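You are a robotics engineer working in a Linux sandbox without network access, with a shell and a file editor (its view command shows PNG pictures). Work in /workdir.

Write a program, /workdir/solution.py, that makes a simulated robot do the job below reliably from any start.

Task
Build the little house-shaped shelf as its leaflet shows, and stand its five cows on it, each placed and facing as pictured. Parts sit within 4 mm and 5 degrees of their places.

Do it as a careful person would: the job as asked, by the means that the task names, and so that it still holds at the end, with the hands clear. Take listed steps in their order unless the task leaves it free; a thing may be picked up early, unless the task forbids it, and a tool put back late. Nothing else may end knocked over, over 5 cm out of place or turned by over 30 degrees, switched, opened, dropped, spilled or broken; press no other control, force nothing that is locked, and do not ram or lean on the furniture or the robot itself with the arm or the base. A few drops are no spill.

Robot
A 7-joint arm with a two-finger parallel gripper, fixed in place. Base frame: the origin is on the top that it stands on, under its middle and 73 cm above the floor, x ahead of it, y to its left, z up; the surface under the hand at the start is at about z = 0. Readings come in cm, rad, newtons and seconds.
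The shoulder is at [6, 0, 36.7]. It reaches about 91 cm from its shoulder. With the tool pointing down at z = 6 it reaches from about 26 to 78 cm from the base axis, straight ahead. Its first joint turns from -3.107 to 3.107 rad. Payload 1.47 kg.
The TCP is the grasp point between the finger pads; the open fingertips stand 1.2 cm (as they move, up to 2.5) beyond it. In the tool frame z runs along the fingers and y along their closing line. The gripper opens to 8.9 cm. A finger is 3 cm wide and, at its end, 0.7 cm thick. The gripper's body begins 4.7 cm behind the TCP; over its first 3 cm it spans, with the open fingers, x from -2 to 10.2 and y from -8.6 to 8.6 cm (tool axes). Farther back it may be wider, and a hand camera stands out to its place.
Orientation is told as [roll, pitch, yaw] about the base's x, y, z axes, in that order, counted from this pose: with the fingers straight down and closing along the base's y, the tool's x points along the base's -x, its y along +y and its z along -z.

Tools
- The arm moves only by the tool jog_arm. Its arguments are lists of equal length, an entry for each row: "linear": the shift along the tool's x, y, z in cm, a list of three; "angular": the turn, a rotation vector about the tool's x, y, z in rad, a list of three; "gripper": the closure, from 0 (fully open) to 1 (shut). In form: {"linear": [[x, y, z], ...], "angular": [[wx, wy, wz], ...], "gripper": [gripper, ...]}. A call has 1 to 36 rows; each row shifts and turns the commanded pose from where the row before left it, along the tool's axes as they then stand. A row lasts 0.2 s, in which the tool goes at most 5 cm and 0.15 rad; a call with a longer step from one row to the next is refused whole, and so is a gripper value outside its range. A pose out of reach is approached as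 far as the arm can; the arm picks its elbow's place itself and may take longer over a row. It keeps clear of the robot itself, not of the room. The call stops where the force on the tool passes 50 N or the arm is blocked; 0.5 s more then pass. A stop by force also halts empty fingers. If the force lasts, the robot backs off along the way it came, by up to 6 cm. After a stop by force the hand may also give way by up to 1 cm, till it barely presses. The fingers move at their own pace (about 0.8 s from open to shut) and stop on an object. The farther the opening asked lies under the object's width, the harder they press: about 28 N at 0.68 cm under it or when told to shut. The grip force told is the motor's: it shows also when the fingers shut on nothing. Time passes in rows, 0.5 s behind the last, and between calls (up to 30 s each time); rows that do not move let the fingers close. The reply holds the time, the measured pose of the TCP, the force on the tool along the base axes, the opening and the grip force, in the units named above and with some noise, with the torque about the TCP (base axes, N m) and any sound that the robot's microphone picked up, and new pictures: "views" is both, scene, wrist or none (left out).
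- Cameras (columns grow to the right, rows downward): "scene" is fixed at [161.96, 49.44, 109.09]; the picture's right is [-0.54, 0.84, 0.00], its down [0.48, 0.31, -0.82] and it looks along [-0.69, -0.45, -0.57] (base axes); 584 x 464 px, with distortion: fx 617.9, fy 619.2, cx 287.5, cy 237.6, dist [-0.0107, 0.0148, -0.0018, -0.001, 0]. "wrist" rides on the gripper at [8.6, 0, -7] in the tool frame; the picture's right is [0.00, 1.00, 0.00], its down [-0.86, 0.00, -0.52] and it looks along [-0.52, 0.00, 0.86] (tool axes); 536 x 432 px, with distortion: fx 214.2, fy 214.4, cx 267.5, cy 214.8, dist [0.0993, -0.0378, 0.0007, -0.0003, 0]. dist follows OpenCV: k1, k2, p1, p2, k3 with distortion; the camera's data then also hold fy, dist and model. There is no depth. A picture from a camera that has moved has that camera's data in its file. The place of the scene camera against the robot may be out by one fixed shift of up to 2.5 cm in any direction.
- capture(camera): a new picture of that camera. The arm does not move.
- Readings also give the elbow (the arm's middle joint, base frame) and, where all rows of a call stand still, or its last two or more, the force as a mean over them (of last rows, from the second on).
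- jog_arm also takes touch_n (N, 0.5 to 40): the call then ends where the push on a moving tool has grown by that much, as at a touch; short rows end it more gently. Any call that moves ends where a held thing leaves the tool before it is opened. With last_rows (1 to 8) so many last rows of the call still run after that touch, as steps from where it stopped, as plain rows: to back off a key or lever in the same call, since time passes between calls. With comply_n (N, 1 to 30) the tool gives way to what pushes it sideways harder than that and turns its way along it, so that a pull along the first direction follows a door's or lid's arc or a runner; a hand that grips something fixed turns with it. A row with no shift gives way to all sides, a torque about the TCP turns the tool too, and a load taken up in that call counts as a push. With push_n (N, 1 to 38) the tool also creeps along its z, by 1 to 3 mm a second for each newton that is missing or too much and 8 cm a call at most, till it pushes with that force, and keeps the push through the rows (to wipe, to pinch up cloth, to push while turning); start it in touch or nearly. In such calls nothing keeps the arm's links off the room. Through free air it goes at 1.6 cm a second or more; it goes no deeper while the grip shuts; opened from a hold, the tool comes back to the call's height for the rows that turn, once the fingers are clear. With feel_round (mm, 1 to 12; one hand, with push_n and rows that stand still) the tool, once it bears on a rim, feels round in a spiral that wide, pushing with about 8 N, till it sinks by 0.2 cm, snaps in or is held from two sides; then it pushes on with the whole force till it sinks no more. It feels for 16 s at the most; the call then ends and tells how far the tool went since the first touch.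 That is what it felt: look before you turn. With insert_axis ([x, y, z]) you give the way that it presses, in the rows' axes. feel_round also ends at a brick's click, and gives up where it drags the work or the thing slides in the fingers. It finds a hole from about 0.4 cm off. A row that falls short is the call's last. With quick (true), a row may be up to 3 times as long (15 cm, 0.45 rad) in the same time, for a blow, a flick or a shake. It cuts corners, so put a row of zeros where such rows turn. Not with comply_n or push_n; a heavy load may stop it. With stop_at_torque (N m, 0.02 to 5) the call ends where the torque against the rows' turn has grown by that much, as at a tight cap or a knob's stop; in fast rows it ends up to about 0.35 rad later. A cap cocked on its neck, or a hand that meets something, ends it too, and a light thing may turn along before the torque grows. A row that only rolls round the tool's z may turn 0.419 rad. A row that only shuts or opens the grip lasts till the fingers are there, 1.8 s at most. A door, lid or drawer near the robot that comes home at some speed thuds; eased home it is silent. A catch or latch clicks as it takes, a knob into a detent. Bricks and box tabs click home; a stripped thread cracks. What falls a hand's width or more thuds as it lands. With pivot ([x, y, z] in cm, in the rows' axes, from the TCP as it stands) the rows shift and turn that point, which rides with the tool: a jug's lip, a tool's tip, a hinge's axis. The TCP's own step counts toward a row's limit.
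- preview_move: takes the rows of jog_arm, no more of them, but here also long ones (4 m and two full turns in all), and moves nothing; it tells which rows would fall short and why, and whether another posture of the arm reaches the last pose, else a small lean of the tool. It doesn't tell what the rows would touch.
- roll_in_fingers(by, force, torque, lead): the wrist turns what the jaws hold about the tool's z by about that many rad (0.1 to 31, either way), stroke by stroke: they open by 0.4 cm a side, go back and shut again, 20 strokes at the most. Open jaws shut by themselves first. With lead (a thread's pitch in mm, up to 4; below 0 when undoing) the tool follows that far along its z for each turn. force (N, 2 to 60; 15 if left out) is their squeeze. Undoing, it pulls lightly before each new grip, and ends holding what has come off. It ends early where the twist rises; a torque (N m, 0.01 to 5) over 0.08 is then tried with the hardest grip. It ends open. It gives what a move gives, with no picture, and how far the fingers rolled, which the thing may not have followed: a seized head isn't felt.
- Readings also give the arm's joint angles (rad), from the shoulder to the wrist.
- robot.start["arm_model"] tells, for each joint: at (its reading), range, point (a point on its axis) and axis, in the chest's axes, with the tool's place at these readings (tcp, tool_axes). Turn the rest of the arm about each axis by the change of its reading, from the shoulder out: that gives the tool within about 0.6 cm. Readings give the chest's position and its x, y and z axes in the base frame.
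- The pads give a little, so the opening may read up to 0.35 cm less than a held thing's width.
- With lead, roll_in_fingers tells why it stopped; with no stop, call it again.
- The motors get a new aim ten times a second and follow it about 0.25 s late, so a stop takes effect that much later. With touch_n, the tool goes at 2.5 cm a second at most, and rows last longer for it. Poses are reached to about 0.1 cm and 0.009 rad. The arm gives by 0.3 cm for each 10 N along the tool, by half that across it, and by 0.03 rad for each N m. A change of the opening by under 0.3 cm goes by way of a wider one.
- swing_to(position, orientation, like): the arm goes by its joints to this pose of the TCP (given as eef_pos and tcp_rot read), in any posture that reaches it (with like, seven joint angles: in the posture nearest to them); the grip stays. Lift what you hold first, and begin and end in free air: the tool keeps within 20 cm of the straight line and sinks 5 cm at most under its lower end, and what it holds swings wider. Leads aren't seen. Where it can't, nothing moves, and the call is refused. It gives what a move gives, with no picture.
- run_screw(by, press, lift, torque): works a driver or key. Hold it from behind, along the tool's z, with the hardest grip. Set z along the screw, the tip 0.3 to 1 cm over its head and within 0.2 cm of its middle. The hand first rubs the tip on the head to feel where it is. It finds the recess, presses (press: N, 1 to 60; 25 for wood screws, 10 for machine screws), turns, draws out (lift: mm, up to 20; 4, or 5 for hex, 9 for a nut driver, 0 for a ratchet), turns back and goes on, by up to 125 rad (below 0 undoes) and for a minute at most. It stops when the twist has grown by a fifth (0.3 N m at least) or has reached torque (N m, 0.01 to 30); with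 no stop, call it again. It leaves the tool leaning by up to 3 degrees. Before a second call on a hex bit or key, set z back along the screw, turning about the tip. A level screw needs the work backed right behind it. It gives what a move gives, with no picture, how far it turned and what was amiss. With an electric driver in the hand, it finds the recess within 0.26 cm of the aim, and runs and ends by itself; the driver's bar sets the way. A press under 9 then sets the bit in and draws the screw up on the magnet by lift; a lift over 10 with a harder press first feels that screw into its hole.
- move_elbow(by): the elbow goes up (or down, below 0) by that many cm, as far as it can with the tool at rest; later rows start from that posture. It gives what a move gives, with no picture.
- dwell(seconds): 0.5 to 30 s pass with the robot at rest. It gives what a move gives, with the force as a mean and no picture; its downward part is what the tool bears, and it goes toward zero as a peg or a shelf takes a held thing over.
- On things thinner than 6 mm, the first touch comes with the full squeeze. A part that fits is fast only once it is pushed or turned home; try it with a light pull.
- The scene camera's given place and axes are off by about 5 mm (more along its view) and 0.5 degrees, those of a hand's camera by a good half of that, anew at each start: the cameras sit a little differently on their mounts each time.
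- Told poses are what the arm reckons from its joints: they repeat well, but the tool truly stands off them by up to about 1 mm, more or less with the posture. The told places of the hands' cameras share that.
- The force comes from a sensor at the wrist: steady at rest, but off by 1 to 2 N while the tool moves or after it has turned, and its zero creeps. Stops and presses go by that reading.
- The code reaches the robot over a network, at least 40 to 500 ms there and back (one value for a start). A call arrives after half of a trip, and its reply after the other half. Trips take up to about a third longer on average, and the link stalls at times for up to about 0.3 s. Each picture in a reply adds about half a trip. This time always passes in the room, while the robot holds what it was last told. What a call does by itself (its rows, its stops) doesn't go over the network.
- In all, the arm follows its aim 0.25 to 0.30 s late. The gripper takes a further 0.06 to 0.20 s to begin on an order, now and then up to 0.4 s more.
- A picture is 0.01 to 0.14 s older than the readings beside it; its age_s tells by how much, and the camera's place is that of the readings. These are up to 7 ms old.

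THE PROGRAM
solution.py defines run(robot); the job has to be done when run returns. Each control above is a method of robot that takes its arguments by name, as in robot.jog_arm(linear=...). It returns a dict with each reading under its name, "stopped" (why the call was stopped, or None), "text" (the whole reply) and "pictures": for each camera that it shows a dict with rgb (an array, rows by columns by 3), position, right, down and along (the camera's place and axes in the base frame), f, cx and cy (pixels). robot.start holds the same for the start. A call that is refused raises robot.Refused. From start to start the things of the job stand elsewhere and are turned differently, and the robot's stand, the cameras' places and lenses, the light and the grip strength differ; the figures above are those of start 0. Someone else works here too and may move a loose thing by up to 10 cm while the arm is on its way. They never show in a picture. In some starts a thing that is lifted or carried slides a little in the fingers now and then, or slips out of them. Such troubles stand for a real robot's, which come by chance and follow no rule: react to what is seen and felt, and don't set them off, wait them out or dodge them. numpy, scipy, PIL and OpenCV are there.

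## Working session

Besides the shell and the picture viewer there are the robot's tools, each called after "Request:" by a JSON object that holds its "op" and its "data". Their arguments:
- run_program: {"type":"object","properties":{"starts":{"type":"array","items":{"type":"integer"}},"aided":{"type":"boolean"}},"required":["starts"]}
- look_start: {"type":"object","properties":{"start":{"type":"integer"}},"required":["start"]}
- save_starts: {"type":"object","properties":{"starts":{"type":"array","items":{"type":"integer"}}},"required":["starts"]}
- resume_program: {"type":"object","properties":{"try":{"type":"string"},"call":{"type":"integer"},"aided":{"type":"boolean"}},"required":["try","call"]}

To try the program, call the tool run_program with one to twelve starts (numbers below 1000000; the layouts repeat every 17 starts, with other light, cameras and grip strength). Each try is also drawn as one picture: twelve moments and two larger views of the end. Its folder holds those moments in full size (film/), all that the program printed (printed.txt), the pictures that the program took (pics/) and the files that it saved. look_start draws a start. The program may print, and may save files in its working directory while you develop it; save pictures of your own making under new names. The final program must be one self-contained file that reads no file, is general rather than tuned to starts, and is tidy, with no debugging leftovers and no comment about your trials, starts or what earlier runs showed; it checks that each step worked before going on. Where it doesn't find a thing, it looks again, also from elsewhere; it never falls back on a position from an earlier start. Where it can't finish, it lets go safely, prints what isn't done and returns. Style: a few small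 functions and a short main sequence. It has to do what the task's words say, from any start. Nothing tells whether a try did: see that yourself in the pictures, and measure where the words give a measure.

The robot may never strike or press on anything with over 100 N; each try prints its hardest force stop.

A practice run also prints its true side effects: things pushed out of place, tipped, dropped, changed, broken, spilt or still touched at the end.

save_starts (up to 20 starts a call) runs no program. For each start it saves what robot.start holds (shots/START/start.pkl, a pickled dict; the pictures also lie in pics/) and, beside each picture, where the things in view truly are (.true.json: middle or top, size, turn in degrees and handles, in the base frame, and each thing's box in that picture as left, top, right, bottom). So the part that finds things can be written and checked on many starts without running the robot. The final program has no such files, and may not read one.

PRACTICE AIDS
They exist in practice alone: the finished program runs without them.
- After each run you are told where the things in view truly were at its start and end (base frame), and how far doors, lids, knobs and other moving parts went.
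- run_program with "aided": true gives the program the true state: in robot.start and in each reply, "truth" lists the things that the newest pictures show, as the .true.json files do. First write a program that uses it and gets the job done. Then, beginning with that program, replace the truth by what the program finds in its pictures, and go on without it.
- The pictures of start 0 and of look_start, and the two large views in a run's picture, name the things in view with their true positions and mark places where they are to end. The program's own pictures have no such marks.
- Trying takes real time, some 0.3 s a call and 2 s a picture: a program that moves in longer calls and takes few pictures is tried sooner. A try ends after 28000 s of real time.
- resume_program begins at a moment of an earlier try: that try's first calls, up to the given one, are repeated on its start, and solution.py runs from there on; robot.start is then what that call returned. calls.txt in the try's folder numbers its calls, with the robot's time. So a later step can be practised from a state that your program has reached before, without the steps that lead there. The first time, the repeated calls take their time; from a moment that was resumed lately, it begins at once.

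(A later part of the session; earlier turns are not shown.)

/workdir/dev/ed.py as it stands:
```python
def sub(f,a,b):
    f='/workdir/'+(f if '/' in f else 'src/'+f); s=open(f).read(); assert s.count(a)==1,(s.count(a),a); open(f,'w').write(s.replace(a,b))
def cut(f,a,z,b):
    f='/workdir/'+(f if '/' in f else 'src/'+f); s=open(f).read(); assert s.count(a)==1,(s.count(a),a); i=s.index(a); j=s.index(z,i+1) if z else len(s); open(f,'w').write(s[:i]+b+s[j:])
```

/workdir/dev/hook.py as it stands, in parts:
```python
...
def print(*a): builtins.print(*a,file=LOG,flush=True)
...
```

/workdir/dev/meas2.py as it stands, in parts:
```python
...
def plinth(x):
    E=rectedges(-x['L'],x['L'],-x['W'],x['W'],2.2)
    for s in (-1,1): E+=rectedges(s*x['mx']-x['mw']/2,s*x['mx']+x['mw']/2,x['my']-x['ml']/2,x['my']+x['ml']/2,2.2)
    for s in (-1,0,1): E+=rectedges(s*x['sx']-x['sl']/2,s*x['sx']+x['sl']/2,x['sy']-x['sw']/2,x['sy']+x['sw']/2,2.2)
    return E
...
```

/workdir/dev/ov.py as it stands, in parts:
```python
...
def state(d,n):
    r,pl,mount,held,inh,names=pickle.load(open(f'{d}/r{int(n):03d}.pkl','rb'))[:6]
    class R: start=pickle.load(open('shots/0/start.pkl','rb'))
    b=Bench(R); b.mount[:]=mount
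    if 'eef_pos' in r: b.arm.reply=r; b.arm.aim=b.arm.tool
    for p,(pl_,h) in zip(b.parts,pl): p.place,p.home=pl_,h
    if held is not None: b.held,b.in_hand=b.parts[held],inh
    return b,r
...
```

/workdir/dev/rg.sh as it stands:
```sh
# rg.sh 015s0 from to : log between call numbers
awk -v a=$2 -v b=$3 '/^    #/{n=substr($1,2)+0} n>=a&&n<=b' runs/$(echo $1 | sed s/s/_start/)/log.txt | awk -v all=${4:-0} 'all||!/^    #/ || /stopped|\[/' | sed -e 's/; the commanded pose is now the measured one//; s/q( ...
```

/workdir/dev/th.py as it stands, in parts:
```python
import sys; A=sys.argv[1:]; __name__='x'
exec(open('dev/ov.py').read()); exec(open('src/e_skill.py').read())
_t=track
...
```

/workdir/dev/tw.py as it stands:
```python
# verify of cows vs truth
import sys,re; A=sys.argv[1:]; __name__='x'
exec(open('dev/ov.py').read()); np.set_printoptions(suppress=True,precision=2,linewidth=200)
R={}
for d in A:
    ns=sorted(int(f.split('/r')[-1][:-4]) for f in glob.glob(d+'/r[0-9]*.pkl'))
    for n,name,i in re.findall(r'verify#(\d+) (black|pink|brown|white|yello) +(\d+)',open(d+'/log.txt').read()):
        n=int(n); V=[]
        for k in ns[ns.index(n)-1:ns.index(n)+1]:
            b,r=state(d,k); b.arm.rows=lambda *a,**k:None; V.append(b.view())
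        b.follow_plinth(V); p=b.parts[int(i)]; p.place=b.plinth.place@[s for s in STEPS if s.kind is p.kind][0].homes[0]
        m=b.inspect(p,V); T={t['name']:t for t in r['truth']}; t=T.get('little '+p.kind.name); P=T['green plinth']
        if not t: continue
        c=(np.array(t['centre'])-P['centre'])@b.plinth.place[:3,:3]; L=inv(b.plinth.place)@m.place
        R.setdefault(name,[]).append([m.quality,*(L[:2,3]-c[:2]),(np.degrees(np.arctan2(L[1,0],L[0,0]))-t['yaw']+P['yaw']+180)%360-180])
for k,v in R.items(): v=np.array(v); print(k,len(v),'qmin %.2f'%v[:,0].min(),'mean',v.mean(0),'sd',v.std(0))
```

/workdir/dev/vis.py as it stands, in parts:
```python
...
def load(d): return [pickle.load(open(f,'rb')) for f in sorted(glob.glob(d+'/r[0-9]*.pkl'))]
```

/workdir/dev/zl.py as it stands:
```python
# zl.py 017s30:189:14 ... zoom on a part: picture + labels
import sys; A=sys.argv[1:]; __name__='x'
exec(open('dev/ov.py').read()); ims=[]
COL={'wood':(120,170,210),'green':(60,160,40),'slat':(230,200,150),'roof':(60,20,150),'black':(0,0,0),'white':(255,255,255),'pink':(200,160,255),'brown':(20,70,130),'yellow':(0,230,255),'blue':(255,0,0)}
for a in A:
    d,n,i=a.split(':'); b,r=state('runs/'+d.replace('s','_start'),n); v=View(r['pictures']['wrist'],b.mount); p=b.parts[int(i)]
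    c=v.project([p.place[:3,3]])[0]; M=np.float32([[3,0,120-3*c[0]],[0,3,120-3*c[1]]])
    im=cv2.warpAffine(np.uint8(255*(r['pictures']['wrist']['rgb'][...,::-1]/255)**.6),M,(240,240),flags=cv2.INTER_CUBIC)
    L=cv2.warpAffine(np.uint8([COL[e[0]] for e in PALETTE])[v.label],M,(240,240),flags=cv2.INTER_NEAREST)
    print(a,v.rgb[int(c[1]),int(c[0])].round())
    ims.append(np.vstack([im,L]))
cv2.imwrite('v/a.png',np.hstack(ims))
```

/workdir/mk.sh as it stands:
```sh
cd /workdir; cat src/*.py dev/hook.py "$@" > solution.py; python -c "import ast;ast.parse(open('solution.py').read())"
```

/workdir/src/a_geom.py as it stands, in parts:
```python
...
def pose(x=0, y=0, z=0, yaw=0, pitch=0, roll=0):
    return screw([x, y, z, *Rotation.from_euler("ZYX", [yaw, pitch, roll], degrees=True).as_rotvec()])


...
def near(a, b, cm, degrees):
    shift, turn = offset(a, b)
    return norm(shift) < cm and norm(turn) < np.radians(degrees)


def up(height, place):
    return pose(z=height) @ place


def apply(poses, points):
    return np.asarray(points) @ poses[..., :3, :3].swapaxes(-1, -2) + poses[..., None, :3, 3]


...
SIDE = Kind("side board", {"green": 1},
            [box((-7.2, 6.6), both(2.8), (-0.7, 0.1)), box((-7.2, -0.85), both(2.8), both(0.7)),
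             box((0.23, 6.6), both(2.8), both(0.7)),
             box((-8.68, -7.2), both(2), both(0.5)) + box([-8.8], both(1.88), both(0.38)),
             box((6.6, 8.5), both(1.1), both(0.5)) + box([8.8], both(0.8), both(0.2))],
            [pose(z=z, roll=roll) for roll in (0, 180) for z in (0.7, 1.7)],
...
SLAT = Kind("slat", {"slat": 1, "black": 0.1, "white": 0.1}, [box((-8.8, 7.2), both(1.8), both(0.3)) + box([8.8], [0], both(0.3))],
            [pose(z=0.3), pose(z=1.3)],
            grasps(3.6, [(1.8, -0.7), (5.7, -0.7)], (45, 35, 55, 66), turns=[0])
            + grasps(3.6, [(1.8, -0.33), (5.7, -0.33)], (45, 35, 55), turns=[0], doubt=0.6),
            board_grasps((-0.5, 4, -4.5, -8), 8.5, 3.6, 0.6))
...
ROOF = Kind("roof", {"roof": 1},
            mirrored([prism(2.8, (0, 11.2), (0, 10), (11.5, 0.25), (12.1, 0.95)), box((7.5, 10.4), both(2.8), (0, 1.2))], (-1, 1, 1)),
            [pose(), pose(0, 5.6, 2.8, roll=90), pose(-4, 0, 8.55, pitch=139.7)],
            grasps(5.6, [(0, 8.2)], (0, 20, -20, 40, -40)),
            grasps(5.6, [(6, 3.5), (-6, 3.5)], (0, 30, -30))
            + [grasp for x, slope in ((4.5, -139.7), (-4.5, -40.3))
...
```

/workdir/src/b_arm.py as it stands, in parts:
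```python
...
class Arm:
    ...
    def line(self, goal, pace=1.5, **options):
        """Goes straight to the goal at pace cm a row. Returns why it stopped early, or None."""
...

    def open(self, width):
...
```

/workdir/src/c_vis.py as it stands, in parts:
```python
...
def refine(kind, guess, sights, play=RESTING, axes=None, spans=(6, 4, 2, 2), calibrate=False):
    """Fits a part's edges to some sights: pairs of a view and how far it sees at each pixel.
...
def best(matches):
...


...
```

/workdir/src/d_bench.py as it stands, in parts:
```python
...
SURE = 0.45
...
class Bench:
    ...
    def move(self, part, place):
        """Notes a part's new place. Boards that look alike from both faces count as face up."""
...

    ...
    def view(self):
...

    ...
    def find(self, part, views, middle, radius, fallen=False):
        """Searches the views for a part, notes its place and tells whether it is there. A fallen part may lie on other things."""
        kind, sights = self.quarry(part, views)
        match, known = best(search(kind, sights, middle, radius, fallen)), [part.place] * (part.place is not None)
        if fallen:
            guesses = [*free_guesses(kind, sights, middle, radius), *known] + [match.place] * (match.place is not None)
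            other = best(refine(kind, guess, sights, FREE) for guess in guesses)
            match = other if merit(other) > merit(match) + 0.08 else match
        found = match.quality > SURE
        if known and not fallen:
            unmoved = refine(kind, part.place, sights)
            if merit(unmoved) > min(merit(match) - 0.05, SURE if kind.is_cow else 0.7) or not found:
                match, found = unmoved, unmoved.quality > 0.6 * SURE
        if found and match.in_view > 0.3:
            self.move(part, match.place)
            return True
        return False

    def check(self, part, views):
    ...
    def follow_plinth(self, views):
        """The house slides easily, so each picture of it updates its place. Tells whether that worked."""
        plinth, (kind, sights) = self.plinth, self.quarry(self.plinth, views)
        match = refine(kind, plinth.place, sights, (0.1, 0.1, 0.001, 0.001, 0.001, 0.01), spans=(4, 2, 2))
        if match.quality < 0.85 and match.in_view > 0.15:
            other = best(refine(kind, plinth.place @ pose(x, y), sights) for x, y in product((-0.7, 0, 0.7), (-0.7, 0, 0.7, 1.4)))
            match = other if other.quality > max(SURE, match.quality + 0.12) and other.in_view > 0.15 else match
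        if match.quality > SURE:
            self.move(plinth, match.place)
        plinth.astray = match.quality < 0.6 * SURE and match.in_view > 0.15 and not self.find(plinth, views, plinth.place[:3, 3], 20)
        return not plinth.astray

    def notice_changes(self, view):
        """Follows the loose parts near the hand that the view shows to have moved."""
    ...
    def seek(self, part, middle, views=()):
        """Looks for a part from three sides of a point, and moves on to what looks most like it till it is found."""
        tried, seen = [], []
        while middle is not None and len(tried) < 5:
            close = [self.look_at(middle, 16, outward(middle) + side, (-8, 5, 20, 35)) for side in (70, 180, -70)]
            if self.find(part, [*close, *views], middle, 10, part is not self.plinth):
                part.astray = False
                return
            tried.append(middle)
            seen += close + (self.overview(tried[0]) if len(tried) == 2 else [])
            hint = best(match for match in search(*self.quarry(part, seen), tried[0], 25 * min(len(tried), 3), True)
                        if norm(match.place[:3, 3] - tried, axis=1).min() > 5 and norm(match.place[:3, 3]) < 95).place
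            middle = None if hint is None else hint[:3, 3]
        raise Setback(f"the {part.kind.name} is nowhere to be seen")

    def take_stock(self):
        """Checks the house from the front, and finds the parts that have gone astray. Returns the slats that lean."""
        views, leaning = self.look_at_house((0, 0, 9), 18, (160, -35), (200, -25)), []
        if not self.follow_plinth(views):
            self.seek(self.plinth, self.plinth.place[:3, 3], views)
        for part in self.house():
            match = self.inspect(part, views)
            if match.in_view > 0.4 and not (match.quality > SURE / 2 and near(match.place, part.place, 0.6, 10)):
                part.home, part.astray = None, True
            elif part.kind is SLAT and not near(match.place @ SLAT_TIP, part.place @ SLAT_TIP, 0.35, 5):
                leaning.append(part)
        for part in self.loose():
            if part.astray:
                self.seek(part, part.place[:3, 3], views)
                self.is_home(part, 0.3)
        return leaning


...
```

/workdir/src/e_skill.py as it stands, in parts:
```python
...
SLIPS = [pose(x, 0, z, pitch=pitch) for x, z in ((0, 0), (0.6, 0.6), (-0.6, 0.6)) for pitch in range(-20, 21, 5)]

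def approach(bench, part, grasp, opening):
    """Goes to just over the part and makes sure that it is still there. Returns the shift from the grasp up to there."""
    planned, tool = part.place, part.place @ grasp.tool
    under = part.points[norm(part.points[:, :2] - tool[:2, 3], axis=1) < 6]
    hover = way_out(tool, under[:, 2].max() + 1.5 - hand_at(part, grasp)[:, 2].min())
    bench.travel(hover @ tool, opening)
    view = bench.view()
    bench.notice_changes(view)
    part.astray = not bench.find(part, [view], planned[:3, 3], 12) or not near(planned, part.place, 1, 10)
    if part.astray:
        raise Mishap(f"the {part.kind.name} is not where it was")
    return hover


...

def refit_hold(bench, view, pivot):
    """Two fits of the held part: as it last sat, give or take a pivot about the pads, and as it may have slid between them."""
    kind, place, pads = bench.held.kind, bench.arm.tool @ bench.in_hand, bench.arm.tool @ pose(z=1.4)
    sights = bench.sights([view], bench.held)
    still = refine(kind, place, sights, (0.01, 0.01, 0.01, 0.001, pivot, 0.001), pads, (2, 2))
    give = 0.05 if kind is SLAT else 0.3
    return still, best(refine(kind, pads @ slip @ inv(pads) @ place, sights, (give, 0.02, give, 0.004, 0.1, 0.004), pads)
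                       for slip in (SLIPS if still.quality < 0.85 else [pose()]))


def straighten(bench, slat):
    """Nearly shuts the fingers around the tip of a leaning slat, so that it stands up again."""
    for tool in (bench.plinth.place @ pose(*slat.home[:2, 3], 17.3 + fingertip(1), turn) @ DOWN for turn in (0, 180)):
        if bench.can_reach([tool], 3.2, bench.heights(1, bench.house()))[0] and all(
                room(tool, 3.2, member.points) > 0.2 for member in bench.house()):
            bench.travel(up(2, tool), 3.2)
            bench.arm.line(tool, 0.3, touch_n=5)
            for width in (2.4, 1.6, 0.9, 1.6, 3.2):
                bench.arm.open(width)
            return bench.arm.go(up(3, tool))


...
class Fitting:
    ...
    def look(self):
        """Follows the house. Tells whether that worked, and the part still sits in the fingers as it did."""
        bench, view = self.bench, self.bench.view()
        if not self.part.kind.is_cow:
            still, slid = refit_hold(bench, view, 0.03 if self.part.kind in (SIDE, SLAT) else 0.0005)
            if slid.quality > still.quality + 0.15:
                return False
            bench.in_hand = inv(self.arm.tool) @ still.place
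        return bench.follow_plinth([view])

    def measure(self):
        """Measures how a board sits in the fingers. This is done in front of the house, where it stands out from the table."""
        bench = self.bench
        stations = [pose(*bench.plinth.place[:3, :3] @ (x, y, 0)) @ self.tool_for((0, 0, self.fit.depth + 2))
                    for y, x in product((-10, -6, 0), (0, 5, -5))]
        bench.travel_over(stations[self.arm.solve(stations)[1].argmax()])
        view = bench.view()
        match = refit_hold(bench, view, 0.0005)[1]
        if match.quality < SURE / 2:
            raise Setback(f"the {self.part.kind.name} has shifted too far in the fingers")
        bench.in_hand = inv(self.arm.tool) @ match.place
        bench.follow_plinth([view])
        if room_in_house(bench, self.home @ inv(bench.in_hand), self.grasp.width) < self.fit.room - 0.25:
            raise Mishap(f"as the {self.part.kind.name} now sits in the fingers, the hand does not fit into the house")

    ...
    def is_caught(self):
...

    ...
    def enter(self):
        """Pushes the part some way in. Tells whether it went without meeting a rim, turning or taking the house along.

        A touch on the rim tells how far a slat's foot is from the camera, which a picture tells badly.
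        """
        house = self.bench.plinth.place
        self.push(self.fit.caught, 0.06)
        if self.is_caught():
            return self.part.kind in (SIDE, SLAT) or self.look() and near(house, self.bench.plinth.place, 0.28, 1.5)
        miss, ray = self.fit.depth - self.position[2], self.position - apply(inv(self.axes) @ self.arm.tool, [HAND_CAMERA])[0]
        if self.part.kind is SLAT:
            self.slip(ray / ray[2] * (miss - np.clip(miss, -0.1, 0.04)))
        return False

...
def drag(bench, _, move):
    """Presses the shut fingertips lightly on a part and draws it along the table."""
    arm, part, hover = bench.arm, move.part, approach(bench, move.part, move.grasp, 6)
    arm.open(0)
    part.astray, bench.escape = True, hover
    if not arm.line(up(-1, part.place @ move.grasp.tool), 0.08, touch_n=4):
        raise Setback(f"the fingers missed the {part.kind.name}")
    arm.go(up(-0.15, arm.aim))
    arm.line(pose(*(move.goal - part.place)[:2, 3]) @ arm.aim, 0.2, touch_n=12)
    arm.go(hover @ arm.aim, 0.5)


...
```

View /workdir/v/a.png

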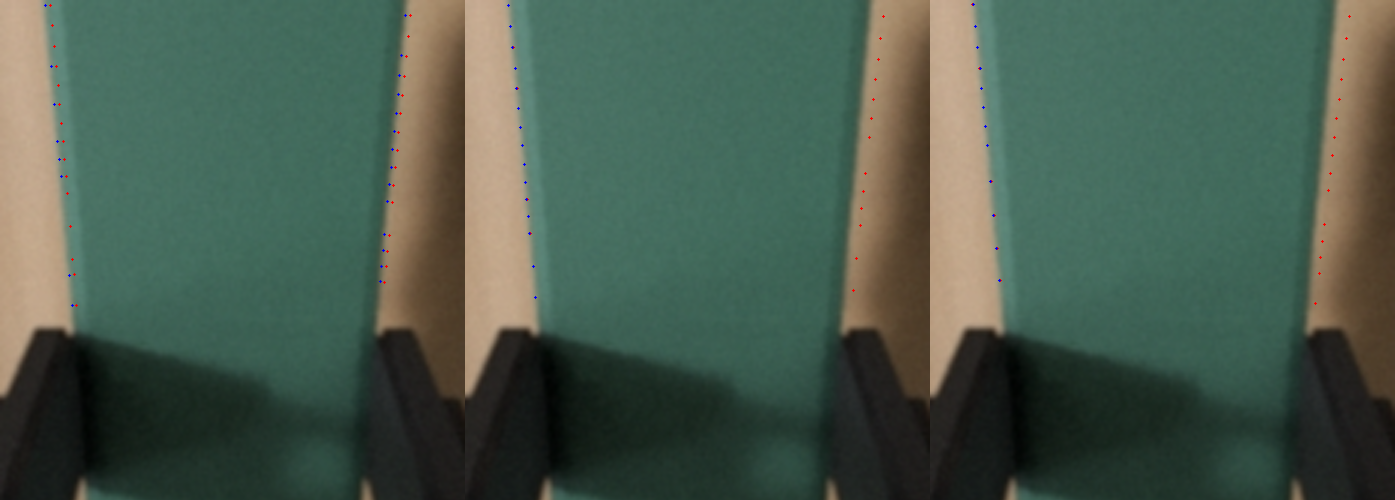

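```bash
cd /workdir/dev; cat > p.py <<'EOF'
from ed import *
cut('e_skill.py',"def refit_hold","def straighten",'''def refit_hold(bench, view, sideways):
    """Two fits of the held part: nearly as it last sat, and as it may have slid between the pads."""
    kind, place, pads = bench.held.kind, bench.arm.tool @ bench.in_hand, bench.arm.tool @ pose(z=1.4)
    sights = bench.sights([view], bench.held)

    def fit(slip, give, pivot, spans):
        return refine(kind, pads @ slip @ inv(pads) @ place, sights, (give, sideways, give, sideways / 8, pivot, sideways / 8), pads, spans)

    still = fit(pose(), 0.01, 0.03 if kind in (SIDE, SLAT) else 0.0005, (3, 2, 2))
    return still, best(fit(slip, 0.05 if kind is SLAT else 0.3, 0.1, (6, 4, 2, 2)) for slip in (SLIPS if still.quality < 0.85 else [pose()]))


''')
sub('e_skill.py',"refit_hold(bench, view, 0.03 if self.part.kind in (SIDE, SLAT) else 0.0005)","refit_hold(bench, view, 0.015)")
sub('e_skill.py',"        match = refit_hold(bench, view, 0.0005)[1]\n","        still, slid = refit_hold(bench, view, 0.08)\n        match = slid if slid.quality > still.quality + 0.08 else still\n")
EOF
python p.py; cd ..; cat > dev/th4.py <<'EOF'
# station fits vs truth
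import sys,time; A=sys.argv[1:]; __name__='x'
exec(open('dev/ov.py').read())
f2=lambda v,n=2:' '.join(('%.*f'%(n,x)).replace('0.','.') for x in v)
R=[]
for d in A:
    prev=None
    for f in sorted(glob.glob(d+'/r[0-9]*.pkl'),key=lambda f:int(f.split('/r')[-1][:-4]))[8:]:
        h=pickle.load(open(f,'rb'))[3]; n=f.split('/r')[-1][:-4]
        if h is not None and h!=prev and h<10:
            b,r=state(d,n); b.arm.rows=lambda *a,**k:None; v=b.view(); p=b.held
            st,fr=refit_hold(b,v,.08); T=[t for t in r['truth'] if p.kind.name in t['name'] and norm(t['centre']-st.place[:3,3])<8]
            if T:
                t=T[0]; e=lambda m:(lambda P:np.r_[norm((P.min(0)+P.max(0))[:2]/2-t['centre'][:2])*0+norm(m.place[:2,3]-t['centre'][:2]),m.place[2,3]+5.6*(p.kind is ROOF)-t['centre'][2],np.degrees(np.arccos(min(1,abs(m.place[2,:3]).max())))-t['tilt']])(apply(m.place,p.kind.skin))
                R.append((p.kind.name,d[5:]+':'+n,st.quality,fr.quality,e(st),e(fr)))
        prev=h
pickle.dump(R,open('/tmp/h%s.pkl'%A[0][5:8],'wb'))
EOF
export OMP_NUM_THREADS=1; (python dev/th4.py runs/016_* & python dev/th4.py runs/017_*; wait); cat > /tmp/t.py <<'EOF'
import pickle,numpy as np; np.set_printoptions(suppress=True,precision=2,linewidth=200)
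R=sum((pickle.load(open(f'/tmp/h{k}.pkl','rb')) for k in ('016','017')),[])
for k in sorted({r[0] for r in R}):
    S=[r for r in R if r[0]==k and r[3]<=r[2]+.08]
    print(k,len(S),'qmin %.2f'%min(r[2] for r in S),'still',np.mean([r[4] for r in S],0),np.abs([r[4] for r in S]).max(0),'free',np.abs([r[5] for r in S]).max(0))
    for r in R:
        if r[0]==k and r[3]>r[2]+.08: print('   ',r[1],'%.2f %.2f'%r[2:4],r[4],r[5])
EOF
python /tmp/t.py
```

```text
roof 2 qmin 0.86 still [0.26 0.01 0.2 ] [0.29 0.02 0.21] free [0.27 0.08 0.52]
    016_start19:633 0.57 0.95 [0.38 0.05 0.17] [0.28 0.01 0.99]
    016_start20:671 0.41 0.89 [0.12 0.09 0.1 ] [0.08 0.05 0.52]
    016_start23:810 0.54 0.94 [ 0.23 -0.09  0.14] [ 0.11 -0.11  0.8 ]
shelf board 19 qmin 0.08 still [ 0.2   0.02 -0.24] [1.85 1.33 8.99] free [1.64 2.53 2.16]
    016_start19:222 0.21 0.97 [0.09 0.08 0.43] [0.12 0.09 0.3 ]
    016_start25:224 0.17 0.99 [0.09 0.05 0.18] [0.04 0.08 0.18]
    017_start27:251 0.19 0.99 [0.12 0.01 0.36] [0.08 0.04 0.38]
    017_start32:215 0.36 0.99 [0.14 0.02 0.1 ] [0.08 0.03 0.08]
side board 37 qmin 0.77 still [0.1  0.05 0.71] [0.21 0.2  1.56] free [0.29 0.24 1.21]
    016_start26:074 0.83 0.92 [0.06 0.03 1.06] [0.08 0.14 0.61]
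    017_start24:074 0.59 0.97 [ 0.09 -0.04  0.91] [0.04 0.04 0.27]
    017_start26:042 0.84 0.99 [0.07 0.02 1.58] [0.04 0.13 0.2 ]
    017_start27:082 0.07 0.85 [ 0.53  0.42 -4.  ] [ 0.07  0.02 -0.28]
    017_start28:074 0.00 0.81 [  0.95  -0.31 -31.69] [ 0.24  0.41 -3.61]
    017_start30:075 0.49 0.97 [0.04 0.54 2.31] [0.19 0.11 0.05]
slat 17 qmin 0.92 still [0.12 0.14 0.78] [0.27 0.25 1.54] free [0.26 0.25 1.49]
    016_start18:290 0.29 0.90 [ 0.97 -0.09 -9.19] [ 0.64 -0.15 -1.23]
    016_start23:251 0.25 0.93 [ 0.14  0.23 -1.18] [ 0.01 -0.45  5.56]
    016_start23:361 0.59 0.92 [0.11 0.05 0.45] [0.13 0.02 0.64]
top board 4 qmin 0.89 still [0.14 0.03 0.3 ] [0.25 0.08 0.5 ] free [0.24 0.07 1.32]
    016_start23:684 0.58 0.78 [ 0.2  -0.03 -0.53] [0.27 0.22 1.02]
```

```bash
cd /workdir/dev; cat > p.py <<'EOF'
from ed import *
cut('e_skill.py',"SLIPS = ","def approach","")
cut('e_skill.py',"    return still, best(fit(slip","def straighten",'''    slid = fit(pose(), 0.1, 0.03, (6, 4, 2, 2))
    for x, z in ((0, 0), (0.6, 0.6), (-0.6, 0.6)):
        if slid.quality < 0.82:
            slid = best([slid] + [fit(pose(x, 0, z, pitch=pitch), 0.3, 0.1, (6, 4, 2, 2)) for pitch in range(-25, 26, 5)])
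    return still, slid


''')
sub('d_bench.py','''        if match.quality > SURE:
            self.move(plinth, match.place)
        plinth.astray = match.quality < 0.6 * SURE and match.in_view > 0.15 and not self.find(plinth, views, plinth.place[:3, 3], 20)
        return not plinth.astray
''','''        if match.quality > SURE:
            self.move(plinth, match.place)
        followed = match.quality > SURE or match.in_view < 0.15
        plinth.astray = not followed and match.quality < 0.6 * SURE
        return followed
''')
sub('d_bench.py','''        if not self.follow_plinth(views):
            self.seek(''','''        if not self.follow_plinth(views) and not self.find(self.plinth, views, self.plinth.place[:3, 3], 20):
            self.seek(''')
sub('d_bench.py','''            self.move(part, match.place)
            return True
''','''            self.move(part, match.place)
            part.astray = False
            return True
''')
sub('d_bench.py','''                part.astray = False
                return
''','''                return
''')
sub('e_skill.py',"        if self.is_caught():\n            return self.part.kind in (SIDE, SLAT) or self.look() and near(house, self.bench.plinth.place, 0.28, 1.5)",
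"        if self.is_caught():\n            return self.part.kind in (SIDE, SLAT) or self.look() and near(house, self.bench.plinth.place, 0.28, 1.5)")
sub('e_skill.py',"    if not arm.line(up(-1, part.place @ move.grasp.tool), 0.08, touch_n=4):","    if not arm.line(up(-1.6, part.place @ move.grasp.tool), 0.1, touch_n=4):")
EOF
python p.py; cd ..; export OMP_NUM_THREADS=1; (python dev/th4.py runs/016_* & python dev/th4.py runs/017_*; wait); python /tmp/t.py | cut -c1-110; sh dev/rg.sh 017s32 120 175 | grep -v 'stock\|TRUE\|check' | cut -c1-130 | head -8
```

```text
roof 1 qmin 0.93 still [0.29 0.02 0.18] [0.29 0.02 0.18] free [0.27 0.04 0.26]
    016_start19:633 0.57 0.94 [0.38 0.05 0.17] [0.28 0.06 0.68]
    016_start20:671 0.41 0.89 [0.12 0.09 0.1 ] [0.08 0.08 0.34]
    016_start21:891 0.86 0.95 [0.24 0.01 0.21] [ 0.25 -0.04  0.57]
    016_start23:810 0.54 0.94 [ 0.23 -0.09  0.14] [ 0.11 -0.09  0.7 ]
shelf board 19 qmin 0.08 still [ 0.2   0.02 -0.24] [1.85 1.33 8.99] free [1.64 2.53 2.16]
    016_start19:222 0.21 0.97 [0.09 0.08 0.43] [0.11 0.08 0.24]
    016_start25:224 0.17 0.99 [0.09 0.05 0.18] [0.04 0.08 0.16]
    017_start27:251 0.19 0.99 [0.12 0.01 0.36] [0.08 0.03 0.34]
    017_start32:215 0.36 0.99 [0.14 0.02 0.1 ] [0.08 0.03 0.11]
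side board 39 qmin 0.77 still [0.1  0.05 0.74] [0.21 0.2  1.58] free [0.25 0.25 0.69]
    017_start24:074 0.59 0.95 [ 0.09 -0.04  0.91] [0.06 0.04 0.27]
    017_start27:082 0.07 0.85 [ 0.53  0.42 -4.  ] [ 0.07  0.02 -0.28]
    017_start28:074 0.00 0.87 [  0.95  -0.31 -31.69] [ 0.11  0.08 -0.14]
    017_start30:075 0.49 0.97 [0.04 0.54 2.31] [0.19 0.11 0.05]
slat 17 qmin 0.92 still [0.12 0.14 0.78] [0.27 0.25 1.54] free [0.26 0.27 1.2 ]
    016_start18:290 0.29 0.86 [ 0.97 -0.09 -9.19] [0.22 0.1  0.34]
    016_start23:251 0.25 0.92 [ 0.14  0.23 -1.18] [0.09 0.28 0.2 ]
    016_start23:361 0.59 0.94 [0.11 0.05 0.45] [ 0.15 -0.01  0.57]
top board 4 qmin 0.89 still [0.14 0.03 0.3 ] [0.25 0.08 0.5 ] free [0.26 0.08 0.78]
    016_start23:684 0.58 0.78 [ 0.2  -0.03 -0.53] [0.27 0.22 1.02]
verify#120 black 14 q0.74 v1.00 (.04 -.20 .01)(-.4 -.1 1.0)
PLAN#120 pink cow : 11 DRAG park(77 -28 2)
find#125 pink c True  q0.89 v1.00 (.10 -.00 .00)(-.0 -.0 -.4) 
Setback: the fingers missed the pink cow
find#145 pink c True FALLEN q0.90 v1.00 (83.8 -29.7 2.4)(105 0 0) [([83.8, -29.5, 2.4], 106.0, 0)]
PLAN#145 pink cow : 11 DRAG park(76 -27 2)
find#150 pink c True  q0.87 v1.00 (.03 -.02 .00)(-.0 -.0 .2) 
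#153 jog 7 touch=4 t318 (83.03 -29.42 5.99) F(.4 -.1 1.1) w .0 22.6  st 7 
```

```bash
cd /workdir && sh mk.sh; python -m pyflakes solution.py 2>/dev/null | head
```

```text
(no output)
```

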